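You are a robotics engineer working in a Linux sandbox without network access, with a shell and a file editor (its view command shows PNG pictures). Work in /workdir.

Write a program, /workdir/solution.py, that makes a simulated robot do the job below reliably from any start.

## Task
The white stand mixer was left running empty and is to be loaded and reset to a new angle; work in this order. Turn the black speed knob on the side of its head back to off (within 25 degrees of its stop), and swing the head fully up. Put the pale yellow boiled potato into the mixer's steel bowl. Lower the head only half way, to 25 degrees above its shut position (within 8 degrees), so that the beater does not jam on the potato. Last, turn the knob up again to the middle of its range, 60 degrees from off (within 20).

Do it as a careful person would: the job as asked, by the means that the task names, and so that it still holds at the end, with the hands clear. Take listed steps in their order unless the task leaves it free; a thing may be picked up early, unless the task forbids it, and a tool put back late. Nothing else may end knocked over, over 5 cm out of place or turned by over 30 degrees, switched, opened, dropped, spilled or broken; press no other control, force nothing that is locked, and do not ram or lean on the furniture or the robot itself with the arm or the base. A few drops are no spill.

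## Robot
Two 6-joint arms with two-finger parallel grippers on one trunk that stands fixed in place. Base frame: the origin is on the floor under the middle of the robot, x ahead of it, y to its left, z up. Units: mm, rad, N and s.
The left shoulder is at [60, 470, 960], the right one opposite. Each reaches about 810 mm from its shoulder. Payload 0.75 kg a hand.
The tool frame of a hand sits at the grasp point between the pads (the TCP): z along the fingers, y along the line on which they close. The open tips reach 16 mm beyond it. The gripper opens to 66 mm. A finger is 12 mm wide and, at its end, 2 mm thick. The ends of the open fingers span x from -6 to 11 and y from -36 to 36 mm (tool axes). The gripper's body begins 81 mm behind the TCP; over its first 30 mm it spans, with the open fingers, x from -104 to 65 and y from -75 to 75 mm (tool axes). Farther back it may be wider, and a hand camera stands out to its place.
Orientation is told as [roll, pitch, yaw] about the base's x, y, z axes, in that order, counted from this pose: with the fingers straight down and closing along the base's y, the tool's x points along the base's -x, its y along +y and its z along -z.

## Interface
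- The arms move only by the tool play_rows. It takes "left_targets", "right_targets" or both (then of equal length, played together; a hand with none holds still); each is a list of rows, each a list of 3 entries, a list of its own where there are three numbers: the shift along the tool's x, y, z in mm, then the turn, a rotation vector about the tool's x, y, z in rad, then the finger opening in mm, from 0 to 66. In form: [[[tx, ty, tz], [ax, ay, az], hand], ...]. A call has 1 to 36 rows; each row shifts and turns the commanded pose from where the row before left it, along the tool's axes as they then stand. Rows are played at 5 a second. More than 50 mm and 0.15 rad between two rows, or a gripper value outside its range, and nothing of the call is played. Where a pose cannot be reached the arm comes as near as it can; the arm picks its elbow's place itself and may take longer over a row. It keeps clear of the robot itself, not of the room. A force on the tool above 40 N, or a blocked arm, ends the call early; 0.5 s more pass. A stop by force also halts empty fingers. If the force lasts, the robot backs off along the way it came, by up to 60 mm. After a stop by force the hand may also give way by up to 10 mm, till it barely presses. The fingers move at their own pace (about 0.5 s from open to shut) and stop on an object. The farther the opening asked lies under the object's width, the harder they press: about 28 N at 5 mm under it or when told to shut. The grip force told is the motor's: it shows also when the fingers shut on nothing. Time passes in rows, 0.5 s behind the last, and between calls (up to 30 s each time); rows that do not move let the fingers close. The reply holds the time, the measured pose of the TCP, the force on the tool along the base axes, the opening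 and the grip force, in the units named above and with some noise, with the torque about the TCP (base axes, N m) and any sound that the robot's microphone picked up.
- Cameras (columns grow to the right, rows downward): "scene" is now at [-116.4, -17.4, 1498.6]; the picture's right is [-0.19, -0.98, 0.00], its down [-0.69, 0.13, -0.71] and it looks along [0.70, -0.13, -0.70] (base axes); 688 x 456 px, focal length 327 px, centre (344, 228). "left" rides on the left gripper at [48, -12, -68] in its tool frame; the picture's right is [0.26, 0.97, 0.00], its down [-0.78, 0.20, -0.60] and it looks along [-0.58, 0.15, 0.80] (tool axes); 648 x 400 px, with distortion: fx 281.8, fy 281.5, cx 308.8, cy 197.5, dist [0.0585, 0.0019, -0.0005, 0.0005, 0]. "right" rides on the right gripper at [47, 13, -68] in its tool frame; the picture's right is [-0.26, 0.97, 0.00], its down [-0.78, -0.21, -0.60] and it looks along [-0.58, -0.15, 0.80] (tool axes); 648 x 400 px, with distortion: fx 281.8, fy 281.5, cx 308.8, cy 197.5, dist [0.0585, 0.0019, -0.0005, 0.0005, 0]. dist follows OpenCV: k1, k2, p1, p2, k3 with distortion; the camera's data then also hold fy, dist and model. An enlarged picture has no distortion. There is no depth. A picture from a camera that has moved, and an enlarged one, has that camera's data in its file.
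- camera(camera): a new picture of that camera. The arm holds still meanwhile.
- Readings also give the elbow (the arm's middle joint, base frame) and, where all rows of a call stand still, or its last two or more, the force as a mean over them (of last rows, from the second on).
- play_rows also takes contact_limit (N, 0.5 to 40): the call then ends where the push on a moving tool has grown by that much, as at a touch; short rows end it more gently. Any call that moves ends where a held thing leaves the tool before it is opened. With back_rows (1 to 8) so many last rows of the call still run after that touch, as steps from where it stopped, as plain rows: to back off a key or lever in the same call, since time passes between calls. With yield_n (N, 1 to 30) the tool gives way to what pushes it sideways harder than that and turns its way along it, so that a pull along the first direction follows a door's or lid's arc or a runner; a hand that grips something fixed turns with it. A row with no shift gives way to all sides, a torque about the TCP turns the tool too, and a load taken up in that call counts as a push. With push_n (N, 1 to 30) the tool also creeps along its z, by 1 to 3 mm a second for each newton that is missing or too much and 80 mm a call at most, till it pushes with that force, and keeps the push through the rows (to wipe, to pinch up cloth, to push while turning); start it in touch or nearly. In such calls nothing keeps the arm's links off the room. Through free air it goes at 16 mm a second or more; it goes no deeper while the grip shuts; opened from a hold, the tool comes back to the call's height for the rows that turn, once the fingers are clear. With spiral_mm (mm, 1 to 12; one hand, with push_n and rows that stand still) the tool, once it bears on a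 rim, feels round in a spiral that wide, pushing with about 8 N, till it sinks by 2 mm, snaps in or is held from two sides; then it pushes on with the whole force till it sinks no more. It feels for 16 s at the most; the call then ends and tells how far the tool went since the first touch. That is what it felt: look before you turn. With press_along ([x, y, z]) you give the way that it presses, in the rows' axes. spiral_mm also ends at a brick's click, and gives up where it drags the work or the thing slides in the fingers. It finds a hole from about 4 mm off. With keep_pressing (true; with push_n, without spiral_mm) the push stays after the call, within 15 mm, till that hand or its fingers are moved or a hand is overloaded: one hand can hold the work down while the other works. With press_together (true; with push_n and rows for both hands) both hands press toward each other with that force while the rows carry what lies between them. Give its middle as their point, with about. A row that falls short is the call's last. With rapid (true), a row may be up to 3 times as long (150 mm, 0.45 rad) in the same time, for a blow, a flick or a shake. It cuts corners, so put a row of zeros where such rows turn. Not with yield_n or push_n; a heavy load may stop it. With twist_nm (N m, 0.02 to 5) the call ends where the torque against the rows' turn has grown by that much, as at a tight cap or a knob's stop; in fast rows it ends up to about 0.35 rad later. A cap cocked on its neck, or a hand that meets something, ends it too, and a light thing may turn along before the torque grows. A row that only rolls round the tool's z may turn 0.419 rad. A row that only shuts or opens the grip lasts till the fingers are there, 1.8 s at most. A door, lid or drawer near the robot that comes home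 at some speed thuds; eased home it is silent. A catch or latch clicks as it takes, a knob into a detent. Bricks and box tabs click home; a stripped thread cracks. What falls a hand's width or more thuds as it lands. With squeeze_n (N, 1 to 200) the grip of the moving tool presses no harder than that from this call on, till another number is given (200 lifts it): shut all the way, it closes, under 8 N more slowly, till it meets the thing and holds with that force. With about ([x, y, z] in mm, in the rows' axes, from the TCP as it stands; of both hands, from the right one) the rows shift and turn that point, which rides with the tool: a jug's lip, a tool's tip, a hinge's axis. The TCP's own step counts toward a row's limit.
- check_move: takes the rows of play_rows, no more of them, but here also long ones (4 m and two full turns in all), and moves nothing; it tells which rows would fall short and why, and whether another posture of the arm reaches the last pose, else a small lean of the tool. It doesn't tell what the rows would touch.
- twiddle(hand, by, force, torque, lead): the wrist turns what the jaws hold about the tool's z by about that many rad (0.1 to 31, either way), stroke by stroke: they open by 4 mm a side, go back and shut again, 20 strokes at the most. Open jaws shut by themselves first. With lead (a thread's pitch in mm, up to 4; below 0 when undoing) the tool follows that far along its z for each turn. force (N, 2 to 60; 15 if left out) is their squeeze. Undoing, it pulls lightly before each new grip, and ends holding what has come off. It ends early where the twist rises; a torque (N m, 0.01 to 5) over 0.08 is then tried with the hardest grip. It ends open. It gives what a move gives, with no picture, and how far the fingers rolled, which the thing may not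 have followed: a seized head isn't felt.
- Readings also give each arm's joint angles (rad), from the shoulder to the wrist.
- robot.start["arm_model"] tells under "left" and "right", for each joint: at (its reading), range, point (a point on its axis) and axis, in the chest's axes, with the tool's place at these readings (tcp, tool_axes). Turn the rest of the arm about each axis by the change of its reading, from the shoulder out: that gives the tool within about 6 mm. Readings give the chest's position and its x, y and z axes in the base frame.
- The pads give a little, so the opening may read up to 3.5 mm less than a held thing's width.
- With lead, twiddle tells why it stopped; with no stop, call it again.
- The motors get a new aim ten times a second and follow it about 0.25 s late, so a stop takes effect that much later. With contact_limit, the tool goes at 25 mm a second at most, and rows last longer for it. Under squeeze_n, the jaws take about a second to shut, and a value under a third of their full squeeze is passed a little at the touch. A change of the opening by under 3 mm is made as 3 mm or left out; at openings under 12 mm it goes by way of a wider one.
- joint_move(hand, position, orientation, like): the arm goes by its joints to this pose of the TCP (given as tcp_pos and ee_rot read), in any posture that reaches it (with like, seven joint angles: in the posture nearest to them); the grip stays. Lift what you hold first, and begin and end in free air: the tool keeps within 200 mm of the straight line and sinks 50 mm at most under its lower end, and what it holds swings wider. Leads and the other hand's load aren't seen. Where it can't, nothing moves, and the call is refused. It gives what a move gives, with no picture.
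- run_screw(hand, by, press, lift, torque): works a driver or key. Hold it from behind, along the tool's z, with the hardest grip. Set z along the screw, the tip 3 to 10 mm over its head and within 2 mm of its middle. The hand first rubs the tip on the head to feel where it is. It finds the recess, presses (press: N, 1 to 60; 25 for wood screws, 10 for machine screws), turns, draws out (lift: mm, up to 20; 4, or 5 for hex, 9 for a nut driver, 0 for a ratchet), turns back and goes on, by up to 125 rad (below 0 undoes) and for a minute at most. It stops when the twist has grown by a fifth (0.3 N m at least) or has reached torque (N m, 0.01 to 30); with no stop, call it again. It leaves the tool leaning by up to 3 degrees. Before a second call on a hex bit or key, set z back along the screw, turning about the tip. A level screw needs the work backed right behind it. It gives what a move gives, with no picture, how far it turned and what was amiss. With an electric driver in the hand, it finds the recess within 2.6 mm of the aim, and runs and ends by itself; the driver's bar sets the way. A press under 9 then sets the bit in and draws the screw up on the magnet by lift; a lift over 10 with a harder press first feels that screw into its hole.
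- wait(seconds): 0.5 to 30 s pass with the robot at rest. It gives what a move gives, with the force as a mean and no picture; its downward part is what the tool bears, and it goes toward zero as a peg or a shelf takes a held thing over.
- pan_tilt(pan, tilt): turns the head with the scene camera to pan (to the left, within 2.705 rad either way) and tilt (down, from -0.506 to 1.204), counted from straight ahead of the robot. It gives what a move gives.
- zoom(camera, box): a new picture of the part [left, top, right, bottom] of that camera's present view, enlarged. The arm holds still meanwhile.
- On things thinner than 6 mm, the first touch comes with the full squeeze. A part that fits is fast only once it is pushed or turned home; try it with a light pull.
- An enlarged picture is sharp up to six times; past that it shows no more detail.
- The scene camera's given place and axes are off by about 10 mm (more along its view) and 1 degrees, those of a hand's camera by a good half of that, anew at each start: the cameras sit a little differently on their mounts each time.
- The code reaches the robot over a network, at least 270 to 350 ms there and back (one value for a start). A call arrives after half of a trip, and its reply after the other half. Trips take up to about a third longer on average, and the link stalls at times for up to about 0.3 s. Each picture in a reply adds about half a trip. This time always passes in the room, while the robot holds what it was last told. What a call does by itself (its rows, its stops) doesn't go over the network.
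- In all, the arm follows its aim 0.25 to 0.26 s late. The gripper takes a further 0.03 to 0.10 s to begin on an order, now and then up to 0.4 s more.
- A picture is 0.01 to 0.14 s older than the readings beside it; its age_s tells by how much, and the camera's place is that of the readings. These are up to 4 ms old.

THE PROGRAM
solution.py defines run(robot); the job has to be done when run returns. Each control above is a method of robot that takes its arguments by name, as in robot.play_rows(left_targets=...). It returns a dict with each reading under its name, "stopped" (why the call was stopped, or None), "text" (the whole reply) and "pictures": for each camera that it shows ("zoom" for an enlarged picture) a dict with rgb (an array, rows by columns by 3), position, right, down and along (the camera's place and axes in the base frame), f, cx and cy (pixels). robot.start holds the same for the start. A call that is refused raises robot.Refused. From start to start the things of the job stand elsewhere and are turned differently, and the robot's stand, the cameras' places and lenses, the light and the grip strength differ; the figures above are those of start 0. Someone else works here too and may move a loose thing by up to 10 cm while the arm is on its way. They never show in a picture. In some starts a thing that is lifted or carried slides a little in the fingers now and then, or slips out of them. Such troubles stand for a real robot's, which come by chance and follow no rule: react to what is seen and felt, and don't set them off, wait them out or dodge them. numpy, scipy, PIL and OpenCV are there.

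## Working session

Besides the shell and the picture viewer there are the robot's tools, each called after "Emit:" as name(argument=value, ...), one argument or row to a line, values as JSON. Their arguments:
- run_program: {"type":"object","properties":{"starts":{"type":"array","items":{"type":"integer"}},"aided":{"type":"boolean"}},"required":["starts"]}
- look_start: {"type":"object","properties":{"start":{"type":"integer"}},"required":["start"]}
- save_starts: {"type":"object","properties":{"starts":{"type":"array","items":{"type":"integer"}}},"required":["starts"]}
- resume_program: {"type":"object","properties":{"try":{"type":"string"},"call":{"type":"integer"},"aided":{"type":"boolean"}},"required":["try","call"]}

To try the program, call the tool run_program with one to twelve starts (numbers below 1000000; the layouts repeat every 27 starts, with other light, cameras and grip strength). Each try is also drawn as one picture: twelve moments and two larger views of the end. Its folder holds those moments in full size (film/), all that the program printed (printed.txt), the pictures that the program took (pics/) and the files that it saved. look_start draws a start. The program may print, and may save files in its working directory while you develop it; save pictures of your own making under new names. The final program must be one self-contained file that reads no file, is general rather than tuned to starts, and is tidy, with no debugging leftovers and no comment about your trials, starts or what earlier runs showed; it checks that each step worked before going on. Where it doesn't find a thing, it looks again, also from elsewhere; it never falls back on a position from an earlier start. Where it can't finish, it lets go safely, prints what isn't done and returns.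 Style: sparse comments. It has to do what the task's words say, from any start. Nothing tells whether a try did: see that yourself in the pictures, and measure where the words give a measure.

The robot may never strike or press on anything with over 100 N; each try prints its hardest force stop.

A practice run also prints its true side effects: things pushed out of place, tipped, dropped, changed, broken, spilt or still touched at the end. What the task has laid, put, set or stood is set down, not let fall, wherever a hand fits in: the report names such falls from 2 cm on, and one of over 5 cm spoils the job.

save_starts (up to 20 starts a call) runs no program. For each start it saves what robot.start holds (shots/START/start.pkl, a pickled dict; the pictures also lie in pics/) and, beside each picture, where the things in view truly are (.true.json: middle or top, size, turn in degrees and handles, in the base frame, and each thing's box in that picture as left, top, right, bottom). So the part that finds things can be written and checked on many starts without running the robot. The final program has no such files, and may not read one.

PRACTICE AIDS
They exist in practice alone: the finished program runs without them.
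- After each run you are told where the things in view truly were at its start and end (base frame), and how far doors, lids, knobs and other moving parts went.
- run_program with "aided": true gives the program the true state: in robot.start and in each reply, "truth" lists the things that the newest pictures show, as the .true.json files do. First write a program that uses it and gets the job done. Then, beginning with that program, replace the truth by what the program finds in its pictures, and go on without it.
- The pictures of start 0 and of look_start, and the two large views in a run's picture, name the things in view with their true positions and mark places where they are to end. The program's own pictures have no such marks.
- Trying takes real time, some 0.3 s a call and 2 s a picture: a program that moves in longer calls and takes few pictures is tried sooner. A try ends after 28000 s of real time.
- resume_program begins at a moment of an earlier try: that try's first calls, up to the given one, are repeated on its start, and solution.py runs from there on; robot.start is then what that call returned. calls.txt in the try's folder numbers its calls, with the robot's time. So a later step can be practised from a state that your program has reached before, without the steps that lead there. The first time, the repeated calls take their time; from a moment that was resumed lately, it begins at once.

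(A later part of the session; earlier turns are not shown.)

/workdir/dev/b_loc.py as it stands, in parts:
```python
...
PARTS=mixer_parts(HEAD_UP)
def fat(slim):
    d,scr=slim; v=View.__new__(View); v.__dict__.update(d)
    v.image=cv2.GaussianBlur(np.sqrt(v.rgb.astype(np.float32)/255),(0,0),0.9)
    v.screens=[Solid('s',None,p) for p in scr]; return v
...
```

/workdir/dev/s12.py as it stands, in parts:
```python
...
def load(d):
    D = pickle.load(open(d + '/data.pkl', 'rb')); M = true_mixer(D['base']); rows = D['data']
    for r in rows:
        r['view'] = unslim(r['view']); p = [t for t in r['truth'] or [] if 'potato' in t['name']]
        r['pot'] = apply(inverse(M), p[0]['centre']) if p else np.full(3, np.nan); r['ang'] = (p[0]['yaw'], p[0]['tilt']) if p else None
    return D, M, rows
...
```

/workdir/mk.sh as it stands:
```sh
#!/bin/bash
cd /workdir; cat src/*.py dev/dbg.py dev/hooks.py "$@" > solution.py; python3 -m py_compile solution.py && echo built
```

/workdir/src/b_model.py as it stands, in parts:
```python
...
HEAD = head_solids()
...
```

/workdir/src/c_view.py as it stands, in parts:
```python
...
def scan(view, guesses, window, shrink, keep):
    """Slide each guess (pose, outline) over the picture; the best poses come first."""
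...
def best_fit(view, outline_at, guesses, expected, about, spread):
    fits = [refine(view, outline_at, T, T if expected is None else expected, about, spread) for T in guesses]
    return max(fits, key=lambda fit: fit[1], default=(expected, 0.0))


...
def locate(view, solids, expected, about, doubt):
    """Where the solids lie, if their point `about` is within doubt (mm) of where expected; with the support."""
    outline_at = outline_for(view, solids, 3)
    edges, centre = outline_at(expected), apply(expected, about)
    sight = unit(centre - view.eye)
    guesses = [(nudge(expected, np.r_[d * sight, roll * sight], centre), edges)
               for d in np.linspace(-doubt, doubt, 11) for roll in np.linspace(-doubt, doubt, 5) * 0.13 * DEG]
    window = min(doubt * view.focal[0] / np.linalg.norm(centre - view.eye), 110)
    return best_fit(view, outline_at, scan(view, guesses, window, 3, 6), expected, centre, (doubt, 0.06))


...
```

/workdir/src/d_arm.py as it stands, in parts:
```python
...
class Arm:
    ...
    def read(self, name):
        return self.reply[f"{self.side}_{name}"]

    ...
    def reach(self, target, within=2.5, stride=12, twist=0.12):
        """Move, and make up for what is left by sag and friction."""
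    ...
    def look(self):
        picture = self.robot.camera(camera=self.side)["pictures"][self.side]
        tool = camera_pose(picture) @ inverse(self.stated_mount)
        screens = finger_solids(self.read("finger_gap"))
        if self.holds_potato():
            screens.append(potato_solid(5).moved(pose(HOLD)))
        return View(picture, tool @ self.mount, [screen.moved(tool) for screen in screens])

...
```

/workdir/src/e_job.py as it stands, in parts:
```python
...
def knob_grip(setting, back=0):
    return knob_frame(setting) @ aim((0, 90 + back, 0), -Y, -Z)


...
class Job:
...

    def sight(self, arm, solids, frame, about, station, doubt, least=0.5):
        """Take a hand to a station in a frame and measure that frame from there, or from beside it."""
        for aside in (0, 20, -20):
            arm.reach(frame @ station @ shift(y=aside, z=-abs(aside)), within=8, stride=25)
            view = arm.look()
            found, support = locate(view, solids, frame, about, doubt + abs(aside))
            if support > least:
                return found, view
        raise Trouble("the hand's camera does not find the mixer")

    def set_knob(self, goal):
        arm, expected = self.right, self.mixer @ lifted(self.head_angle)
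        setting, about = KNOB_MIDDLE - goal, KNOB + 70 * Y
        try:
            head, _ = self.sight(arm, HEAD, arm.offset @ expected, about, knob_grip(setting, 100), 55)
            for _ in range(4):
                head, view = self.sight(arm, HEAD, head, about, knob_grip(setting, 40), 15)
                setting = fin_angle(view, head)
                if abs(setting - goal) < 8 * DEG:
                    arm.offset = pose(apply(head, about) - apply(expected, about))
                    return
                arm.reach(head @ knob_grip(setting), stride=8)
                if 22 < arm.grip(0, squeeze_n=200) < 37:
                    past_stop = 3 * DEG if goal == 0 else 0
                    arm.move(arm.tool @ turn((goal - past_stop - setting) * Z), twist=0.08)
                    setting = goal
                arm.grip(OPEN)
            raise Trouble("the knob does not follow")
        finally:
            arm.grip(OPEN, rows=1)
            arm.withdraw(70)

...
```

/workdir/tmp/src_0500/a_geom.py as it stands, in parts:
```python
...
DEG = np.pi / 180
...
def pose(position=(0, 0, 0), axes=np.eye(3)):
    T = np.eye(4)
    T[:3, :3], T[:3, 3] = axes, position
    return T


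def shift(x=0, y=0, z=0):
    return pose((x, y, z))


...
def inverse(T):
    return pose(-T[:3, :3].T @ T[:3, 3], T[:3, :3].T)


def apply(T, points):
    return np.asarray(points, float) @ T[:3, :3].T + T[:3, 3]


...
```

```bash
cd /workdir; python3 - <<'EOF'
s=open('src/e_job.py').read()
old=s[s.index('        """Take a hand to a station in a frame'):s.index('            if support > least:')]
new='''        """Take a hand to a station in a frame and measure that frame from there, else from farther back and aside."""
        back = doubt + 5
        for aside, wider in (((0, 0, 0), 0), ((0.6 * back, 20, -back), 25), ((0.6 * back, -20, -back), 25)):
            arm.reach(frame @ station @ pose(aside), within=8, stride=25)
            view = arm.look()
            found, support = locate(view, solids, frame, about, doubt + wider)
'''
s=s.replace(old,new)
s=s.replace("about, knob_grip(setting, 100), 55)","about, knob_grip(setting, 110) @ shift(40), 60)")
open('src/e_job.py','w').write(s)
EOF
grep -n "self.sight(" src/e_job.py | cut -c1-160; awk 'length>120' src/*.py; grep -n "^def pose" -A6 src/a_geom.py; ./mk.sh
```

```text
99:            head, _ = self.sight(arm, HEAD, arm.offset @ expected, about, knob_grip(setting, 110) @ shift(40), 60)
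101:                head, view = self.sight(arm, HEAD, head, about, knob_grip(setting, 40), 15)
142:            head, _ = self.sight(arm, HEAD, head, HANDLE, handle_grip(arm.side, 130), 55)
143:            head, _ = self.sight(arm, HEAD, head, HANDLE, handle_grip(arm.side, 55), 15, least=0.45)
302:            mixer, _ = self.sight(arm, parts, arm.offset @ self.mixer, BOWL, INTO_BOWL[0], 35, least=0.6)
34:def pose(position=(0, 0, 0), axes=np.eye(3)):
35-    T = np.eye(4)
36-    T[:3, :3], T[:3, 3] = axes, position
37-    return T
38-
39-
40-def shift(x=0, y=0, z=0):
built
```

Emit:
run_program(
  starts=[292,295,296,297,298,299,300,301,302,303,304,305],
)

```text
start 292: the program ran to its end; ended at 368 s after 188 calls; force stops 0; side effects: none; picture: runs/070_start292/film.png
truly, at the start (base frame, mm): stand mixer speed dial middle [574.0, -196.0, 1048.0], turned to 60.0 degrees (shut 0.0, open 120.0); stand mixer head middle [574.0, -92.0, 1046.0], turned to -0.0 degrees (shut 0.0, open 50.0); boiled potato middle [679.0, 195.0, 781.0], turned 48.0 degrees; mixer bowl middle [503.0, -48.0, 876.0], turned -135.0 degrees
truly, at the end (base frame, mm): stand mixer speed dial middle [594.0, -216.0, 1064.0], turned to 59.7 degrees (shut 0.0, open 120.0); stand mixer head middle [597.0, -116.0, 1092.0], turned to 24.6 degrees (shut 0.0, open 50.0); boiled potato middle [540.0, -49.0, 829.0], turned 152.0 degrees; mixer bowl middle [506.0, -47.0, 876.0], turned -137.0 degrees; stand mixer beater middle [500.0, -19.0, 986.0], turned to 17353.6 degrees (shut 0.0, open 180.0); stand mixer middle [566.0, -85.0, 872.0], turned -135.0 degrees
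truly, parts that move: stand mixer speed dial turns from 0 (shut) to 120 (open) degrees: 60 at the start, 0 to 63.8 on the way, 59.7 at the end; stand mixer head turns from 0 (shut) to 50 (open) degrees: -0 at the start, -0 to 50 on the way, 24.6 at the end; stand mixer beater turns from 0 (shut) to 180 (open) degrees: 6898.2 at the start, 6898.2 to 17353.6 on the way, 17353.6 at the end
Trying to put the potato into the bowl: the potato is not where it was
Done.

start 295: the program ran to its end; ended at 342 s after 174 calls; force stops 0; side effects: none; picture: runs/070_start295/film.png
truly, at the start (base frame, mm): stand mixer speed dial middle [539.0, -232.0, 1048.0], turned to 60.0 degrees (shut 0.0, open 120.0); stand mixer head middle [538.0, -128.0, 1046.0], turned to -0.0 degrees (shut 0.0, open 50.0); boiled potato middle [669.0, 231.0, 781.0], turned -10.0 degrees; mixer bowl middle [468.0, -84.0, 876.0], turned -135.0 degrees
truly, at the end (base frame, mm): stand mixer speed dial middle [558.0, -251.0, 1064.0], turned to 59.8 degrees (shut 0.0, open 120.0); stand mixer head middle [561.0, -151.0, 1092.0], turned to 24.1 degrees (shut 0.0, open 50.0); boiled potato middle [507.0, -59.0, 830.0], turned -78.0 degrees; mixer bowl middle [468.0, -83.0, 876.0], turned -135.0 degrees; stand mixer beater middle [464.0, -54.0, 984.0], turned to 17148.5 degrees (shut 0.0, open 180.0); stand mixer middle [530.0, -120.0, 872.0], turned -135.0 degrees
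truly, parts that move: stand mixer speed dial turns from 0 (shut) to 120 (open) degrees: 60 at the start, -0 to 63 on the way, 59.8 at the end; stand mixer head turns from 0 (shut) to 50 (open) degrees: -0 at the start, -0 to 50 on the way, 24.1 at the end; stand mixer beater turns from 0 (shut) to 180 (open) degrees: 6750.6 at the start, 6750.6 to 17148.5 on the way, 17148.5 at the end
  !! left t 116.6 stopped in row 1 (left hand): the held thing left the tool; the commanded pose is now the measured one [] F [-6.
Trying to put the potato into the bowl: the potato slipped out
Done.

start 296: the program ran to its end; ended at 304 s after 152 calls; force stops 0; side effects: none; picture: runs/070_start296/film.png
truly, at the start (base frame, mm): stand mixer speed dial middle [504.0, -196.0, 1048.0], turned to 60.0 degrees (shut 0.0, open 120.0); stand mixer head middle [503.0, -92.0, 1046.0], turned to -0.0 degrees (shut 0.0, open 50.0); boiled potato middle [597.0, 187.0, 781.0], turned -86.0 degrees; mixer bowl middle [433.0, -48.0, 876.0], turned -135.0 degrees
truly, at the end (base frame, mm): stand mixer speed dial middle [523.0, -216.0, 1064.0], turned to 60.3 degrees (shut 0.0, open 120.0); stand mixer head middle [526.0, -116.0, 1092.0], turned to 24.5 degrees (shut 0.0, open 50.0); boiled potato middle [470.0, -32.0, 828.0], turned -54.0 degrees; mixer bowl middle [433.0, -48.0, 876.0], turned -135.0 degrees; stand mixer beater middle [429.0, -19.0, 985.0], turned to 17224.1 degrees (shut 0.0, open 180.0); stand mixer middle [495.0, -85.0, 872.0], turned -135.0 degrees
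truly, parts that move: stand mixer speed dial turns from 0 (shut) to 120 (open) degrees: 60 at the start, -0 to 60.8 on the way, 60.3 at the end; stand mixer head turns from 0 (shut) to 50 (open) degrees: -0 at the start, -0 to 50 on the way, 24.5 at the end; stand mixer beater turns from 0 (shut) to 180 (open) degrees: 6934.2 at the start, 6934.2 to 17224.1 on the way, 17224.1 at the end
Done.

start 297: the program ran to its end; ended at 345 s after 170 calls; force stops 0; side effects: none; picture: runs/070_start297/film.png
truly, at the start (base frame, mm): stand mixer speed dial middle [574.0, -196.0, 1048.0], turned to 60.0 degrees (shut 0.0, open 120.0); stand mixer head middle [574.0, -92.0, 1046.0], turned to -0.0 degrees (shut 0.0, open 50.0); boiled potato middle [687.0, 229.0, 781.0], turned -178.0 degrees; mixer bowl middle [503.0, -48.0, 876.0], turned -135.0 degrees
truly, at the end (base frame, mm): stand mixer speed dial middle [593.0, -215.0, 1063.0], turned to 60.2 degrees (shut 0.0, open 120.0); stand mixer head middle [596.0, -115.0, 1091.0], turned to 23.6 degrees (shut 0.0, open 50.0); boiled potato middle [534.0, -17.0, 831.0], turned 45.0 degrees; mixer bowl middle [503.0, -48.0, 876.0], turned -135.0 degrees; stand mixer beater middle [500.0, -19.0, 982.0], turned to 16093.7 degrees (shut 0.0, open 180.0); stand mixer middle [566.0, -85.0, 872.0], turned -135.0 degrees
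truly, parts that move: stand mixer speed dial turns from 0 (shut) to 120 (open) degrees: 60 at the start, 0 to 61.2 on the way, 60.2 at the end; stand mixer head turns from 0 (shut) to 50 (open) degrees: -0 at the start, -0 to 50 on the way, 23.6 at the end; stand mixer beater turns from 0 (shut) to 180 (open) degrees: 6851.4 at the start, 6851.4 to 16093.7 on the way, 16093.7 at the end
Done.

start 298: the program ran to its end; ended at 334 s after 169 calls; force stops 0; side effects: none; picture: runs/070_start298/film.png
truly, at the start (base frame, mm): stand mixer speed dial middle [539.0, -161.0, 1048.0], turned to 60.0 degrees (shut 0.0, open 120.0); stand mixer head middle [538.0, -57.0, 1046.0], turned to -0.0 degrees (shut 0.0, open 50.0); boiled potato middle [647.0, 237.0, 781.0], turned -130.0 degrees; mixer bowl middle [468.0, -13.0, 876.0], turned -135.0 degrees
truly, at the end (base frame, mm): stand mixer speed dial middle [558.0, -180.0, 1063.0], turned to 59.7 degrees (shut 0.0, open 120.0); stand mixer head middle [560.0, -79.0, 1091.0], turned to 23.4 degrees (shut 0.0, open 50.0); boiled potato middle [487.0, -18.0, 829.0], turned -160.0 degrees; mixer bowl middle [468.0, -13.0, 876.0], turned -135.0 degrees; stand mixer beater middle [465.0, 16.0, 981.0], turned to 15618.5 degrees (shut 0.0, open 180.0); stand mixer middle [530.0, -50.0, 872.0], turned -135.0 degrees
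truly, parts that move: stand mixer speed dial turns from 0 (shut) to 120 (open) degrees: 60 at the start, 0 to 60.1 on the way, 59.7 at the end; stand mixer head turns from 0 (shut) to 50 (open) degrees: -0 at the start, -0 to 50 on the way, 23.4 at the end; stand mixer beater turns from 0 (shut) to 180 (open) degrees: 6610.2 at the start, 6610.2 to 15618.5 on the way, 15618.5 at the end
Done.

start 299: the program ran to its end; ended at 306 s after 149 calls; force stops 0; side effects: none; picture: runs/070_start299/film.png
truly, at the start (base frame, mm): stand mixer speed dial middle [539.0, -232.0, 1048.0], turned to 60.0 degrees (shut 0.0, open 120.0); stand mixer head middle [538.0, -128.0, 1046.0], turned to -0.0 degrees (shut 0.0, open 50.0); boiled potato middle [580.0, 141.0, 781.0], turned -20.0 degrees; mixer bowl middle [468.0, -84.0, 876.0], turned -135.0 degrees
truly, at the end (base frame, mm): stand mixer speed dial middle [559.0, -252.0, 1064.0], turned to 60.1 degrees (shut 0.0, open 120.0); stand mixer head middle [562.0, -152.0, 1093.0], turned to 24.7 degrees (shut 0.0, open 50.0); boiled potato middle [496.0, -73.0, 829.0], turned -95.0 degrees; mixer bowl middle [468.0, -84.0, 876.0], turned -135.0 degrees; stand mixer beater middle [464.0, -54.0, 986.0], turned to 16284.5 degrees (shut 0.0, open 180.0); stand mixer middle [530.0, -120.0, 872.0], turned -135.0 degrees
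truly, parts that move: stand mixer speed dial turns from 0 (shut) to 120 (open) degrees: 60 at the start, -0 to 61.4 on the way, 60.1 at the end; stand mixer head turns from 0 (shut) to 50 (open) degrees: -0 at the start, -0 to 50 on the way, 24.7 at the end; stand mixer beater turns from 0 (shut) to 180 (open) degrees: 6757.8 at the start, 6757.8 to 16284.5 on the way, 16284.5 at the end
Done.

start 300: the program ran to its end; ended at 335 s after 170 calls; force stops 1, the hardest at 40 N; side effects: none; picture: runs/070_start300/film.png
truly, at the start (base frame, mm): stand mixer speed dial middle [504.0, -126.0, 1048.0], turned to 60.0 degrees (shut 0.0, open 120.0); stand mixer head middle [503.0, -22.0, 1046.0], turned to -0.0 degrees (shut 0.0, open 50.0); boiled potato middle [611.0, 301.0, 781.0], turned 102.0 degrees; mixer bowl middle [433.0, 22.0, 876.0], turned -135.0 degrees
truly, at the end (base frame, mm): stand mixer speed dial middle [523.0, -146.0, 1064.0], turned to 60.0 degrees (shut 0.0, open 120.0); stand mixer head middle [527.0, -46.0, 1093.0], turned to 24.7 degrees (shut 0.0, open 50.0); boiled potato middle [473.0, 37.0, 829.0], turned 109.0 degrees; mixer bowl middle [433.0, 23.0, 876.0], turned -135.0 degrees; stand mixer beater middle [429.0, 52.0, 986.0], turned to 15560.9 degrees (shut 0.0, open 180.0); stand mixer middle [495.0, -14.0, 872.0], turned -135.0 degrees
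truly, parts that move: stand mixer speed dial turns from 0 (shut) to 120 (open) degrees: 60 at the start, -0 to 60.1 on the way, 60 at the end; stand mixer head turns from 0 (shut) to 50 (open) degrees: -0 at the start, -0 to 50 on the way, 24.7 at the end; stand mixer beater turns from 0 (shut) to 180 (open) degrees: 6505.8 at the start, 6505.8 to 15560.9 on the way, 15560.9 at the end
  !! right t 110.3 stopped in row 3 (right hand): the force on the tool passed its limit at 40 N (the readings are from after the 
Done.

start 301: the program ran to its end; ended at 338 s after 168 calls; force stops 0; side effects: none; picture: runs/070_start301/film.png
truly, at the start (base frame, mm): stand mixer speed dial middle [539.0, -161.0, 1048.0], turned to 60.0 degrees (shut 0.0, open 120.0); stand mixer head middle [538.0, -57.0, 1046.0], turned to -0.0 degrees (shut 0.0, open 50.0); boiled potato middle [690.0, 253.0, 781.0], turned -28.0 degrees; mixer bowl middle [468.0, -13.0, 876.0], turned -135.0 degrees
truly, at the end (base frame, mm): stand mixer speed dial middle [556.0, -179.0, 1063.0], turned to 60.1 degrees (shut 0.0, open 120.0); stand mixer head middle [559.0, -78.0, 1088.0], turned to 22.0 degrees (shut 0.0, open 50.0); boiled potato middle [503.0, 15.0, 830.0], turned -85.0 degrees; mixer bowl middle [468.0, -13.0, 876.0], turned -135.0 degrees; stand mixer beater middle [465.0, 16.0, 975.0], turned to 16194.5 degrees (shut 0.0, open 180.0); stand mixer middle [530.0, -50.0, 872.0], turned -135.0 degrees
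truly, parts that move: stand mixer speed dial turns from 0 (shut) to 120 (open) degrees: 60 at the start, -0 to 61.1 on the way, 60.1 at the end; stand mixer head turns from 0 (shut) to 50 (open) degrees: -0 at the start, -0 to 50 on the way, 22 at the end; stand mixer beater turns from 0 (shut) to 180 (open) degrees: 6779.4 at the start, 6779.4 to 16194.5 on the way, 16194.5 at the end
Done.

start 302: the program ran to its end; ended at 298 s after 147 calls; force stops 0; side effects: none; picture: runs/070_start302/film.png
truly, at the start (base frame, mm): stand mixer speed dial middle [539.0, -232.0, 1048.0], turned to 60.0 degrees (shut 0.0, open 120.0); stand mixer head middle [538.0, -128.0, 1046.0], turned to -0.0 degrees (shut 0.0, open 50.0); boiled potato middle [713.0, 185.0, 781.0], turned -102.0 degrees; mixer bowl middle [468.0, -84.0, 876.0], turned -135.0 degrees
truly, at the end (base frame, mm): stand mixer speed dial middle [558.0, -251.0, 1063.0], turned to 60.1 degrees (shut 0.0, open 120.0); stand mixer head middle [561.0, -150.0, 1091.0], turned to 23.5 degrees (shut 0.0, open 50.0); boiled potato middle [494.0, -59.0, 829.0], turned 177.0 degrees; mixer bowl middle [468.0, -84.0, 876.0], turned -135.0 degrees; stand mixer beater middle [464.0, -54.0, 982.0], turned to 15848.9 degrees (shut 0.0, open 180.0); stand mixer middle [530.0, -120.0, 872.0], turned -135.0 degrees
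truly, parts that move: stand mixer speed dial turns from 0 (shut) to 120 (open) degrees: 60 at the start, -0 to 61.3 on the way, 60.1 at the end; stand mixer head turns from 0 (shut) to 50 (open) degrees: -0 at the start, -0 to 50 on the way, 23.5 at the end; stand mixer beater turns from 0 (shut) to 180 (open) degrees: 6923.4 at the start, 6923.4 to 15848.9 on the way, 15848.9 at the end
Done.

start 303: the program ran to its end; ended at 311 s after 153 calls; force stops 0; side effects: none; picture: runs/070_start303/film.png
truly, at the start (base frame, mm): stand mixer speed dial middle [539.0, -232.0, 1048.0], turned to 60.0 degrees (shut 0.0, open 120.0); stand mixer head middle [538.0, -128.0, 1046.0], turned to -0.0 degrees (shut 0.0, open 50.0); boiled potato middle [682.0, 145.0, 781.0], turned 128.0 degrees; mixer bowl middle [468.0, -84.0, 876.0], turned -135.0 degrees
truly, at the end (base frame, mm): stand mixer speed dial middle [556.0, -249.0, 1063.0], turned to 59.8 degrees (shut 0.0, open 120.0); stand mixer head middle [559.0, -148.0, 1088.0], turned to 22.0 degrees (shut 0.0, open 50.0); boiled potato middle [502.0, -53.0, 830.0], turned 90.0 degrees; mixer bowl middle [468.0, -84.0, 876.0], turned -135.0 degrees; stand mixer beater middle [465.0, -55.0, 975.0], turned to 16507.7 degrees (shut 0.0, open 180.0); stand mixer middle [530.0, -120.0, 872.0], turned -135.0 degrees
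truly, parts that move: stand mixer speed dial turns from 0 (shut) to 120 (open) degrees: 60 at the start, -0 to 62.9 on the way, 59.8 at the end; stand mixer head turns from 0 (shut) to 50 (open) degrees: -0 at the start, -0 to 50 on the way, 22 at the end; stand mixer beater turns from 0 (shut) to 180 (open) degrees: 7024.2 at the start, 7024.2 to 16507.7 on the way, 16507.7 at the end
Done.

start 304: the program ran to its end; ended at 340 s after 164 calls; force stops 0; side effects: none; picture: runs/070_start304/film.png
truly, at the start (base frame, mm): stand mixer speed dial middle [539.0, -232.0, 1048.0], turned to 60.0 degrees (shut 0.0, open 120.0); stand mixer head middle [538.0, -128.0, 1046.0], turned to -0.0 degrees (shut 0.0, open 50.0); boiled potato middle [686.0, 219.0, 781.0], turned -106.0 degrees; mixer bowl middle [468.0, -84.0, 876.0], turned -135.0 degrees
truly, at the end (base frame, mm): stand mixer speed dial middle [558.0, -251.0, 1064.0], turned to 60.1 degrees (shut 0.0, open 120.0); stand mixer head middle [562.0, -151.0, 1092.0], turned to 24.3 degrees (shut 0.0, open 50.0); boiled potato middle [506.0, -75.0, 827.0], turned -40.0 degrees; mixer bowl middle [468.0, -83.0, 876.0], turned -135.0 degrees; stand mixer beater middle [464.0, -54.0, 985.0], turned to 16663.4 degrees (shut 0.0, open 180.0); stand mixer middle [530.0, -120.0, 872.0], turned -135.0 degrees
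truly, parts that move: stand mixer speed dial turns from 0 (shut) to 120 (open) degrees: 60 at the start, -0 to 61.5 on the way, 60.1 at the end; stand mixer head turns from 0 (shut) to 50 (open) degrees: -0 at the start, -0 to 50 on the way, 24.3 at the end; stand mixer beater turns from 0 (shut) to 180 (open) degrees: 7045.8 at the start, 7045.8 to 16663.4 on the way, 16663.4 at the end
Trying to put the potato into the bowl: the potato is not where it was
Done.

start 305: the program ran to its end; ended at 356 s after 169 calls; force stops 0; side effects: none; picture: runs/070_start305/film.png
truly, at the start (base frame, mm): stand mixer speed dial middle [539.0, -232.0, 1048.0], turned to 60.0 degrees (shut 0.0, open 120.0); stand mixer head middle [538.0, -128.0, 1046.0], turned to -0.0 degrees (shut 0.0, open 50.0); boiled potato middle [654.0, 217.0, 781.0], turned -76.0 degrees; mixer bowl middle [468.0, -84.0, 876.0], turned -135.0 degrees
truly, at the end (base frame, mm): stand mixer speed dial middle [559.0, -252.0, 1064.0], turned to 60.3 degrees (shut 0.0, open 120.0); stand mixer head middle [562.0, -152.0, 1093.0], turned to 24.7 degrees (shut 0.0, open 50.0); boiled potato middle [507.0, -59.0, 830.0], turned -72.0 degrees; mixer bowl middle [468.0, -84.0, 876.0], turned -135.0 degrees; stand mixer beater middle [464.0, -54.0, 986.0], turned to 16482.5 degrees (shut 0.0, open 180.0); stand mixer middle [530.0, -120.0, 872.0], turned -135.0 degrees
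truly, parts that move: stand mixer speed dial turns from 0 (shut) to 120 (open) degrees: 60 at the start, -0 to 60.6 on the way, 60.3 at the end; stand mixer head turns from 0 (shut) to 50 (open) degrees: -0 at the start, -0 to 50 on the way, 24.7 at the end; stand mixer beater turns from 0 (shut) to 180 (open) degrees: 6743.4 at the start, 6743.4 to 16482.5 on the way, 16482.5 at the end
Done.
```

```bash
cd /workdir; cat > dev/scan.py <<'EOF'
import sys,glob,re,pickle,numpy as np
exec(''.join(open(f).read() for f in sorted(glob.glob('/workdir/src/*.py'))))
for d in sorted(sum((glob.glob(f'/workdir/runs/{a}_*') for a in sys.argv[1:]),[])):
    R=pickle.load(open(d+'/rec.pkl','rb')); notes=[]
    for r in R:
        if r[0]=='locate':
            e=np.linalg.norm(apply(r[6][0],r[4])-apply(r[3],r[4])); s=r[6][1]
            kind=('bowl' if not r[2] else 'knob' if r[4][0]<100 else 'handle')+str(r[5])
            if s<(0.68 if kind[0]=='b' else 0.56) or e>0.75*r[5]: notes.append(f'{kind}:s{s:.2f},e{e:.0f}')
        if r[0]=='track':
            e=np.linalg.norm(apply(r[4],r[3])-apply(r[2],r[3]))
            if 0<r[5]<0.68 or e>6: notes.append(f'track:s{r[5]:.2f},e{e:.0f}')
        if r[0]=='potato':
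            if r[6] is None: notes.append(f'potato:none/{r[3]}')
            elif r[3]<200 and np.linalg.norm(r[6][:3,3]-r[2])>0.7*r[3]: notes.append(f'potato:e{np.linalg.norm(r[6][:3,3]-r[2]):.0f}/{r[3]}')
    t=open(d+'/full.txt').read()
    notes+=[f'search{m}' for m in re.findall(r' search ([\d.]+)',t) if float(m)<0.8]
    notes+=[f'head{m}' for m in re.findall(r' head sup ([\d.]+)',t) if float(m)<0.7]
    if notes: print(d.split('/')[-1],' '.join(notes))
EOF
python3 dev/scan.py 065 068 069 070; grep -v "swing" runs/070_start292/full.txt | head -40 | cut -c1-120
```

```text
065_start261 track:s0.79,e18
065_start262 potato:none/30 track:s0.40,e20 track:s0.34,e16 track:s0.82,e6 track:s0.76,e6
065_start263 track:s0.93,e7
065_start264 track:s0.87,e9 track:s0.95,e6
065_start265 knob55:s0.82,e43 handle55:s0.58,e42 handle15:s0.68,e14 potato:none/30 track:s0.84,e10 track:s0.92,e8 track:s1.00,e8 handle55:s0.48,e56 handle75:s0.45,e60 handle15:s0.66,e13
065_start266 track:s0.79,e9 track:s0.88,e12 track:s0.90,e7
065_start267 track:s0.76,e12 track:s0.84,e7
065_start268 track:s0.83,e18 track:s0.85,e7
065_start269 track:s0.87,e7
065_start270 handle55:s0.69,e49 track:s0.80,e11
065_start272 track:s0.76,e12
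068_start262 track:s0.76,e7 track:s0.88,e7
068_start270 handle55:s0.71,e49 track:s0.74,e9 track:s0.73,e15 track:s0.87,e9
068_start273 track:s0.80,e13 track:s0.81,e7
068_start274 track:s0.83,e7
068_start275 potato:none/30 track:s0.86,e8
068_start276 knob55:s0.83,e43 bowl35:s0.72,e34 track:s0.89,e7 handle55:s0.52,e48 handle15:s0.69,e23
068_start277 track:s0.96,e6 track:s0.99,e9
068_start278 track:s0.85,e7 track:s0.77,e9
068_start279 potato:none/30 track:s0.88,e7
068_start280 potato:none/30 track:s0.76,e7
068_start281 track:s0.92,e7
068_start282 track:s0.91,e7
069_start283 track:s0.92,e11 track:s0.74,e7 track:s0.76,e6
069_start284 track:s0.86,e8 track:s0.82,e6
069_start285 track:s0.80,e8 track:s0.90,e10 track:s0.82,e10
069_start286 track:s0.77,e9 track:s0.78,e18 track:s0.82,e7
069_start287 track:s0.84,e9 track:s0.88,e10
069_start288 track:s0.90,e10 track:s0.92,e7
069_start289 knob55:s0.88,e42 handle55:s0.55,e38 handle15:s0.66,e17
069_start290 track:s0.68,e9 track:s0.84,e8 track:s0.66,e8
069_start291 track:s0.87,e8
069_start292 knob55:s0.40,e52 knob75:s0.37,e51 knob75:s0.42,e54 knob55:s0.41,e57 knob75:s0.39,e49 knob75:s0.41,e43 knob55:s0.40,e43 knob75:s0.39,e49 knob75:s0.40,e58
069_start293 track:s0.89,e8
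069_start294 track:s0.86,e6 track:s0.82,e7
070_start292 knob60:s0.50,e24 knob85:s0.70,e79 knob15:s0.68,e16 potato:none/30 bowl35:s0.87,e27 track:s0.77,e11 track:s0.94,e8 track:s0.87,e8 handle55:s0.50,e47 handle15:s0.63,e16
070_start295 track:s0.79,e10 track:s0.89,e7 track:s0.99,e7
070_start296 track:s0.85,e11
070_start297 track:s0.92,e6 track:s0.91,e7 track:s0.99,e8
070_start298 track:s0.87,e8 track:s0.83,e22
070_start299 track:s0.89,e10 track:s0.78,e8 track:s0.79,e12
070_start300 track:s0.77,e17
070_start301 track:s0.86,e11 track:s0.88,e10
070_start302 track:s1.00,e7
070_start303 knob60:s0.80,e49 knob15:s0.70,e15 handle55:s0.49,e39 handle15:s0.63,e16 bowl35:s0.71,e36 track:s0.90,e7 track:s0.83,e7 handle55:s0.54,e53 handle15:s0.57,e27 knob15:s0.77,e13
070_start304 potato:none/30 track:s0.79,e10 track:s0.83,e6
070_start305 track:s0.84,e7 track:s0.85,e6 track:s0.93,e8
 mount [-3.  -0.8 -4.4]
 mount [-0.   7.4  7.8]
 search 0.93 [ 682.2 -203.8  988.1]
 #0 head sup 0.87 angle -1.4 [-1.6  0.1 -1.8  0.   0.  -0.6]
 #1 locate sup 0.50 [-12.6 -16.1 -12.5] [ 1.  -3.9  0.8]
 #2 locate sup 0.70 [ 78.1 -12.1  -6.7] [ 3.  -0.8 -1.4]
 #3 locate sup 0.68 [-14.8  -0.4   6.2] [-1.6  1.1  4.9]
 fin 57
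 grip right 30.6 28.8 t 26.8
  .. right t 30.6 None ['heard: click'] F [-3.7 -3.6 -0.1] q [0.38, 0.31, 0.0, 1.92, -0.7, -0.76, 0.48] 
 #4 locate sup 0.82 [ 1.4  3.6 -2.9] [ 1.2 -1.1  1.6]
 fin -2
== set_knob t 40.4 peak F 16  gaps 66.1 65.5
 #5 locate sup 0.67 [34.2 22.2  2.2] [-1.  -0.2 -2.4]
 #6 locate sup 0.71 [-0.9 -1.5  0.7] [-0.2  0.3  0.1]
 grip left 8.1 29.7 t 56.9
 #7 head sup 0.82 angle 23.0 [-0.9 -0.2 -0.1  0.   0.  -0.4]
 #8 locate sup 0.75 [ 3.   5.1 35.4] [-4.1  0.3  4.4]
 #9 locate sup 0.63 [ 0.1  0.4 -7. ] [ 1.7  0.1 -0.6]
 grip right 10.6 30.0 t 99.0
 #10 head sup 0.84 angle 48.8 [ 3.1  1.1  2.2  0.   0.  -0.2]
 #11 potato (array([691.4, 165. , 775.4]), array([ 631.4, -305. ,   -2.4]), 72)
 #12 potato (array([675.6, 192.5, 781.7]), array([-15.9,  27.5,   6.3]), 57)
== choose_grasp t 135.1 peak F 23 (np.float64(155.7352737482596), 40, 0) gaps 66.1 65.9
 #13 potato (array([674.6, 189.1, 781.2]), array([-0.9, -3.4, -0.5]), 51)
 #14 potato None
Trying to put the potato into the bowl: the potato is not where it was
 #15 potato (array([695.1, 113.1, 780.6]), array([ 635.1, -356.9,    2.8]), 51)
 #16 potato (array([682.5, 143.2, 782.8]), array([-12.6,  30.1,   2.2]), 55)
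== choose_grasp t 159.1 peak F 21 (np.float64(152.30210107975637), 40, 0) gaps 66.1 65.9
 #17 potato (array([683.2, 138.7, 779.7]), array([ 0.7, -4.5, -3.1]), 54)
 #18 potato (array([683.2, 139.7, 780.6]), array([0. , 1. , 0.9]), 55)
 grip left 46.8 4.4 t 175.0
== pick_potato t 189.5 peak F 33  gaps 46.8 65.9
 #19 potato (array([291.6,  30.2, 994.6]), array([-41.2,  15.5, -14.1]), 60)
 #20 potato (array([ 300.1,   31.3, 1001.2]), array([8.6, 1.1, 6.6]), -174)
 #21 potato (array([ 304.7,   31. , 1003. ]), array([ 4.6, -0.3,  1.8]), -3)
 grip right 42.5 6.1 t 212.0
== hand_over t 221.5 peak F 19  gaps 65.9 42.5
 #22 locate sup 0.87 [-15.3  17.9 -14. ] [3.1 0.9 4. ]
```

```bash
cd /workdir; python3 - <<'EOF'
import cv2,re,numpy as np
ims=[]
for d in ('065_start265','068_start276','070_start292','070_start303'):
    t=open(f'runs/{d}/full.txt').read()
    L=[(int(a),float(b),c) for a,b,c in re.findall(r' #(\d+) locate sup ([\d.]+) (\[.*?\])',t)]
    for k,(i,s,c) in enumerate(L):
        if s<0.55:
            print(d,i,s,c,'next',L[k+1])
            ims.append(cv2.resize(cv2.imread(f'runs/{d}/l{i:02d}.jpg'),(486,300)))
ims+= [ims[0]*0]*(-len(ims)%3)
cv2.imwrite('tmp/v.png',np.vstack([np.hstack(ims[i:i+3]) for i in range(0,len(ims),3)]))
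EOF
```

```text
065_start265 26 0.48 [-4.7 -5.7 55.1] next (27, 0.45, '[ -9.4 -11.7  57.9]')
065_start265 27 0.45 [ -9.4 -11.7  57.9] next (28, 0.8, '[ 0.8  6.7 41.9]')
068_start276 21 0.52 [ 10.3   9.6 -45.9] next (22, 0.69, '[-15.6 -11.3  12.8]')
070_start292 1 0.5 [-12.6 -16.1 -12.5] next (2, 0.7, '[ 78.1 -12.1  -6.7]')
070_start292 29 0.5 [ 0.1  4.2 46.5] next (30, 0.63, '[ -4.    2.2 -15.8]')
070_start303 4 0.49 [ -4.6  20.9 -32. ] next (5, 0.71, '[ -3.7  11.6 -40.2]')
070_start303 23 0.54 [ 12.7  14.5 -49.7] next (24, 0.57, '[-17.6 -14.2  15.1]')
```

View /workdir/tmp/v.png

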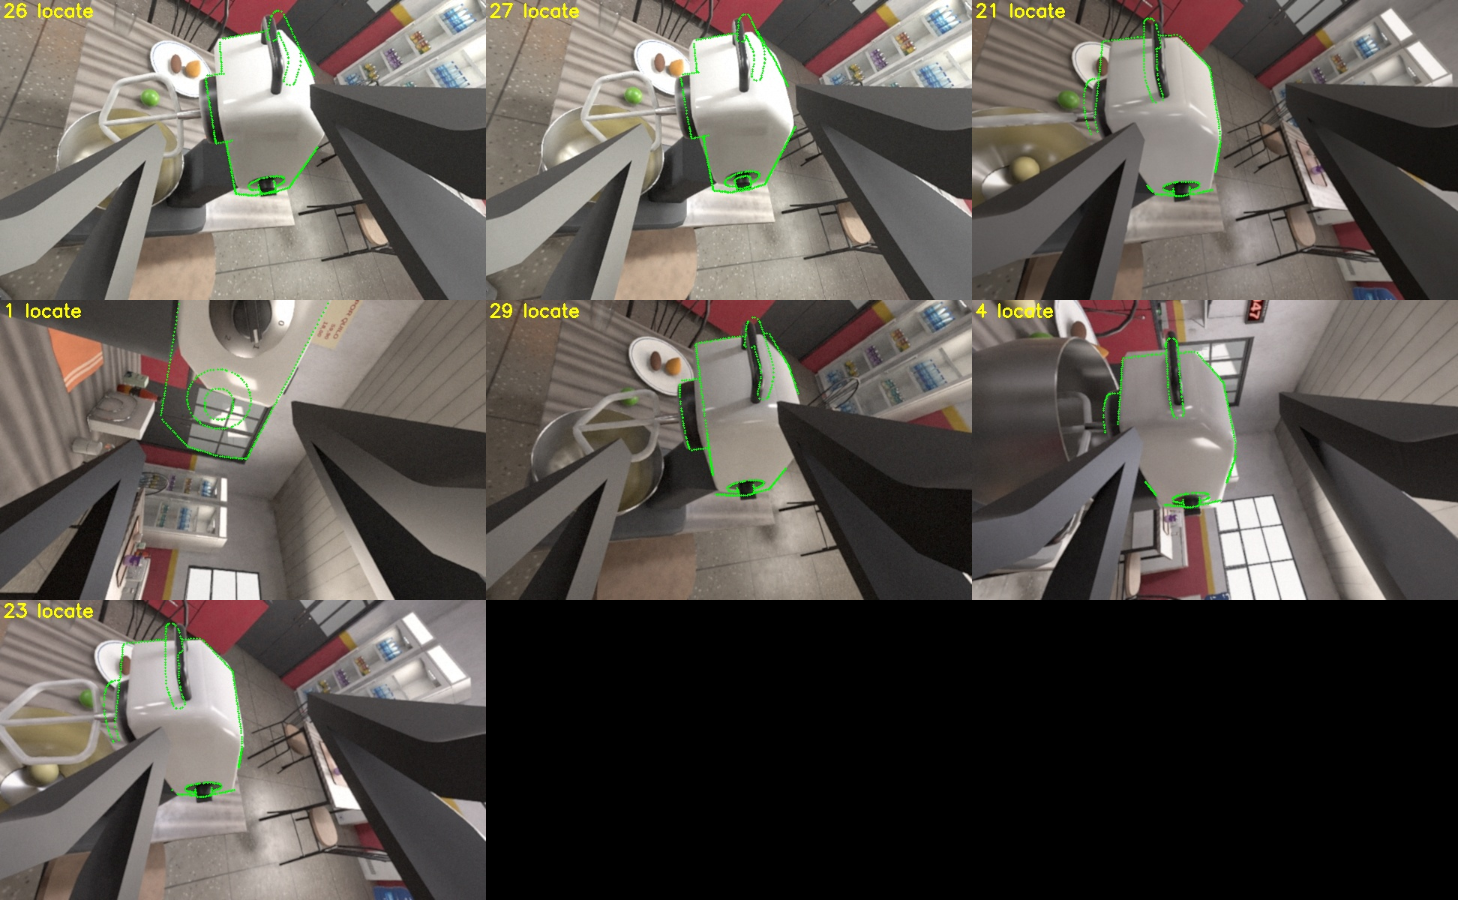

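```bash
cd /workdir; cp src/c_view.py tmp/c_view_old.py; python3 - <<'EOF'
s=open('src/c_view.py').read()
s=s.replace('''    window = min(doubt * view.focal[0] / np.linalg.norm(centre - view.eye), 110)
    return best_fit(view, outline_at, scan(view, guesses, window, 3, 6), expected, centre, (doubt, 0.06))
''','''    window = min(1.4 * doubt * view.focal[0] / np.linalg.norm(centre - view.eye), 140)
    fits = [best_fit(view, outline_at, scan(view, guesses, window, 3, 6), expected, centre, (doubt, 0.06))]
    way = apply(fits[0][0], about) - centre
    if doubt > 25 and np.linalg.norm(way) > 20:  # so far off, the outline looks different
        fits.append(locate(view, solids, pose(way) @ expected, about, 25))
    return max(fits, key=lambda fit: fit[1])
''')
open('src/c_view.py','w').write(s)
EOF
cat > dev/b_loc3.py <<'EOF'
exec(open('/workdir/dev/b_loc.py').read().split("if __name__")[0])
import time
np.set_printoptions(precision=0,suppress=True,linewidth=200)
def work(f):
    R=pickle.load(open(f,'rb')); out=[]
    for r in R:
        if r[0]!='locate': continue
        e=np.linalg.norm(apply(r[6][0],r[4])-apply(r[3],r[4]))
        if r[6][1]>0.66 and e<0.5*r[5] and int(e*100)%4: continue
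        t=time.process_time()
        F,s=locate(fat(r[1]),HEAD if r[2] else PARTS,r[3],r[4],r[5])
        kind=('bowl' if not r[2] else 'knob' if r[4][0]<100 else 'handle')+str(r[5])
        out.append((f.split('/')[-2],kind,r[6][1],s,e,np.linalg.norm(apply(F,r[4])-apply(r[6][0],r[4])),time.process_time()-t))
    return out
if __name__=='__main__':
    fs=[f for f in sorted(glob.glob('/workdir/runs/*/rec.pkl')) if int(f.split('/')[-2][:3])>=44 and int(f.split('/')[-2][:3]) not in (61,67)]
    with mp.Pool(2) as p: R=sum(p.map(work,fs),[])
    pickle.dump(R,open('/workdir/tmp/loc3.pkl','wb'))
    print(len(R),'time',np.mean([r[6] for r in R]),max(r[6] for r in R))
    for r in R:
        if r[5]>5 or abs(r[3]-r[2])>0.07: print(r[0],r[1],'%.2f -> %.2f  e %.0f  change %.0f'%r[2:6])
    for k in sorted({r[1] for r in R}): print(k,np.round(100*np.sort([r[3] for r in R if r[1]==k])[:10]))
EOF
OMP_NUM_THREADS=1 OPENBLAS_NUM_THREADS=1 timeout 570 python3 dev/b_loc3.py
```

```text
531 time 0.5685921074877588 1.83721125000001
044_start211 handle55 0.61 -> 0.84  e 38  change 7
044_start211 handle55 0.54 -> 0.82  e 42  change 6
046_start217 knob55 0.74 -> 0.80  e 44  change 10
046_start218 handle55 0.73 -> 0.74  e 24  change 6
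046_start222 handle55 0.56 -> 0.72  e 45  change 11
055_start238 handle55 0.56 -> 0.72  e 43  change 9
055_start238 handle55 0.63 -> 0.79  e 43  change 4
065_start262 bowl35 0.75 -> 0.81  e 21  change 30
065_start265 handle55 0.58 -> 0.78  e 42  change 9
065_start265 handle55 0.48 -> 0.79  e 56  change 20
065_start265 handle75 0.45 -> 0.79  e 60  change 23
065_start270 handle55 0.69 -> 0.71  e 49  change 9
068_start276 handle55 0.52 -> 0.75  e 48  change 17
069_start289 handle55 0.55 -> 0.82  e 38  change 11
069_start292 knob55 0.40 -> 0.41  e 52  change 20
069_start292 knob75 0.37 -> 0.43  e 51  change 18
069_start292 knob75 0.42 -> 0.50  e 54  change 25
069_start292 knob55 0.41 -> 0.43  e 57  change 20
069_start292 knob75 0.39 -> 0.43  e 49  change 12
069_start292 knob75 0.41 -> 0.45  e 43  change 24
069_start292 knob55 0.40 -> 0.85  e 43  change 98
069_start292 knob75 0.39 -> 0.44  e 49  change 16
069_start292 knob75 0.40 -> 0.50  e 58  change 25
070_start292 knob60 0.50 -> 0.86  e 24  change 85
070_start292 knob85 0.70 -> 0.81  e 79  change 1
070_start292 handle55 0.50 -> 0.67  e 47  change 8
070_start303 handle55 0.49 -> 0.66  e 39  change 13
070_start303 handle55 0.54 -> 0.68  e 53  change 21
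bowl35 [72. 73. 74. 75. 75. 76. 77. 78. 78. 79.]
handle15 [55. 56. 56. 57. 57. 57. 57. 57. 58. 58.]
handle55 [62. 64. 64. 65. 65. 65. 65. 65. 65. 66.]
handle75 [79. 82.]
handle80 [72.]
knob15 [57. 58. 59. 61. 61. 62. 62. 64. 64. 64.]
knob55 [41. 43. 63. 67. 71. 72. 72. 74. 74. 75.]
knob60 [77. 81. 86. 92.]
knob75 [43. 43. 44. 45. 50. 50.]
knob85 [81.]
```

```bash
cd /workdir; python3 - <<'EOF'
s=open('src/e_job.py').read()
s=s.replace("def sight(self, arm, solids, frame, about, station, doubt, least=0.5):","def sight(self, arm, solids, frame, about, station, doubt):")
s=s.replace("        back = doubt + 5\n","        back, least = doubt + 5, 0.56 if doubt > 25 else 0.47\n")
s=s.replace(", 15, least=0.45)",", 15)").replace(", 35, least=0.6)",", 35)")
open('src/e_job.py','w').write(s)
EOF
cat > dev/b_off.py <<'EOF'
exec(open('/workdir/dev/b_loc.py').read().split("if __name__")[0])
np.set_printoptions(precision=2,suppress=True,linewidth=200)
import collections,re
D=collections.defaultdict(list)
for f in sorted(glob.glob('/workdir/runs/*/rec.pkl')):
    if int(f.split('/')[-2][:3])<36: continue
    R=[r for r in pickle.load(open(f,'rb')) if r[0]=='locate' and r[6][1]>0.5]
    if len(R)<9 or R[0][4][0]>100 or not R[0][2]: continue
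    k=[i for i,r in enumerate(R) if r[4][0]>100][0]
    off=apply(R[k-1][6][0],R[0][4])-apply(R[0][3],R[0][4]); ax=R[0][3][:3,:3]
    for i,r in enumerate(R[k:],k):
        if r[5] not in (35,55) or r[4][0]<100: continue
        if r[2]:
            d=r[1][0]
            if apply(inverse(r[3]),d['eye'])[1]<0: continue
            kind='handle%d'%(round(np.arcsin(r[3][2,0])/DEG/25)*25); fin=apply(R[i+1][6][0],r[4])
        else: kind='bowl'; fin=apply(r[6][0],r[4])
        D[kind].append(np.r_[off@ax,(fin-apply(r[3],r[4])+off)@ax])
for k,a in D.items():
    a=np.array(a); o,t=a[:,:3],a[:,3:]
    print(k,len(a),'slope',(o*t).sum(0)/(o*o).sum(0),'rms/max by factor',[(c,round(np.sqrt(((t-c*o)**2).sum(1).mean())),round(np.linalg.norm(t-c*o,axis=1).max())) for c in (0,0.5,0.75,1)])
EOF
python3 dev/b_off.py; ./mk.sh
```

```text
handle25 58 slope [0.68 0.88 0.41] rms/max by factor [(0, 24, 60), (0.5, 15, 34), (0.75, 14, 31), (1, 17, 31)]
bowl 121 slope [0.8  0.67 1.21] rms/max by factor [(0, 26, 67), (0.5, 17, 49), (0.75, 15, 41), (1, 14, 36)]
handle50 129 slope [0.45 0.79 0.43] rms/max by factor [(0, 19, 41), (0.5, 14, 29), (0.75, 15, 30), (1, 18, 37)]
handle0 61 slope [0.97 0.88 0.65] rms/max by factor [(0, 20, 41), (0.5, 13, 28), (0.75, 11, 25), (1, 11, 27)]
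built
```

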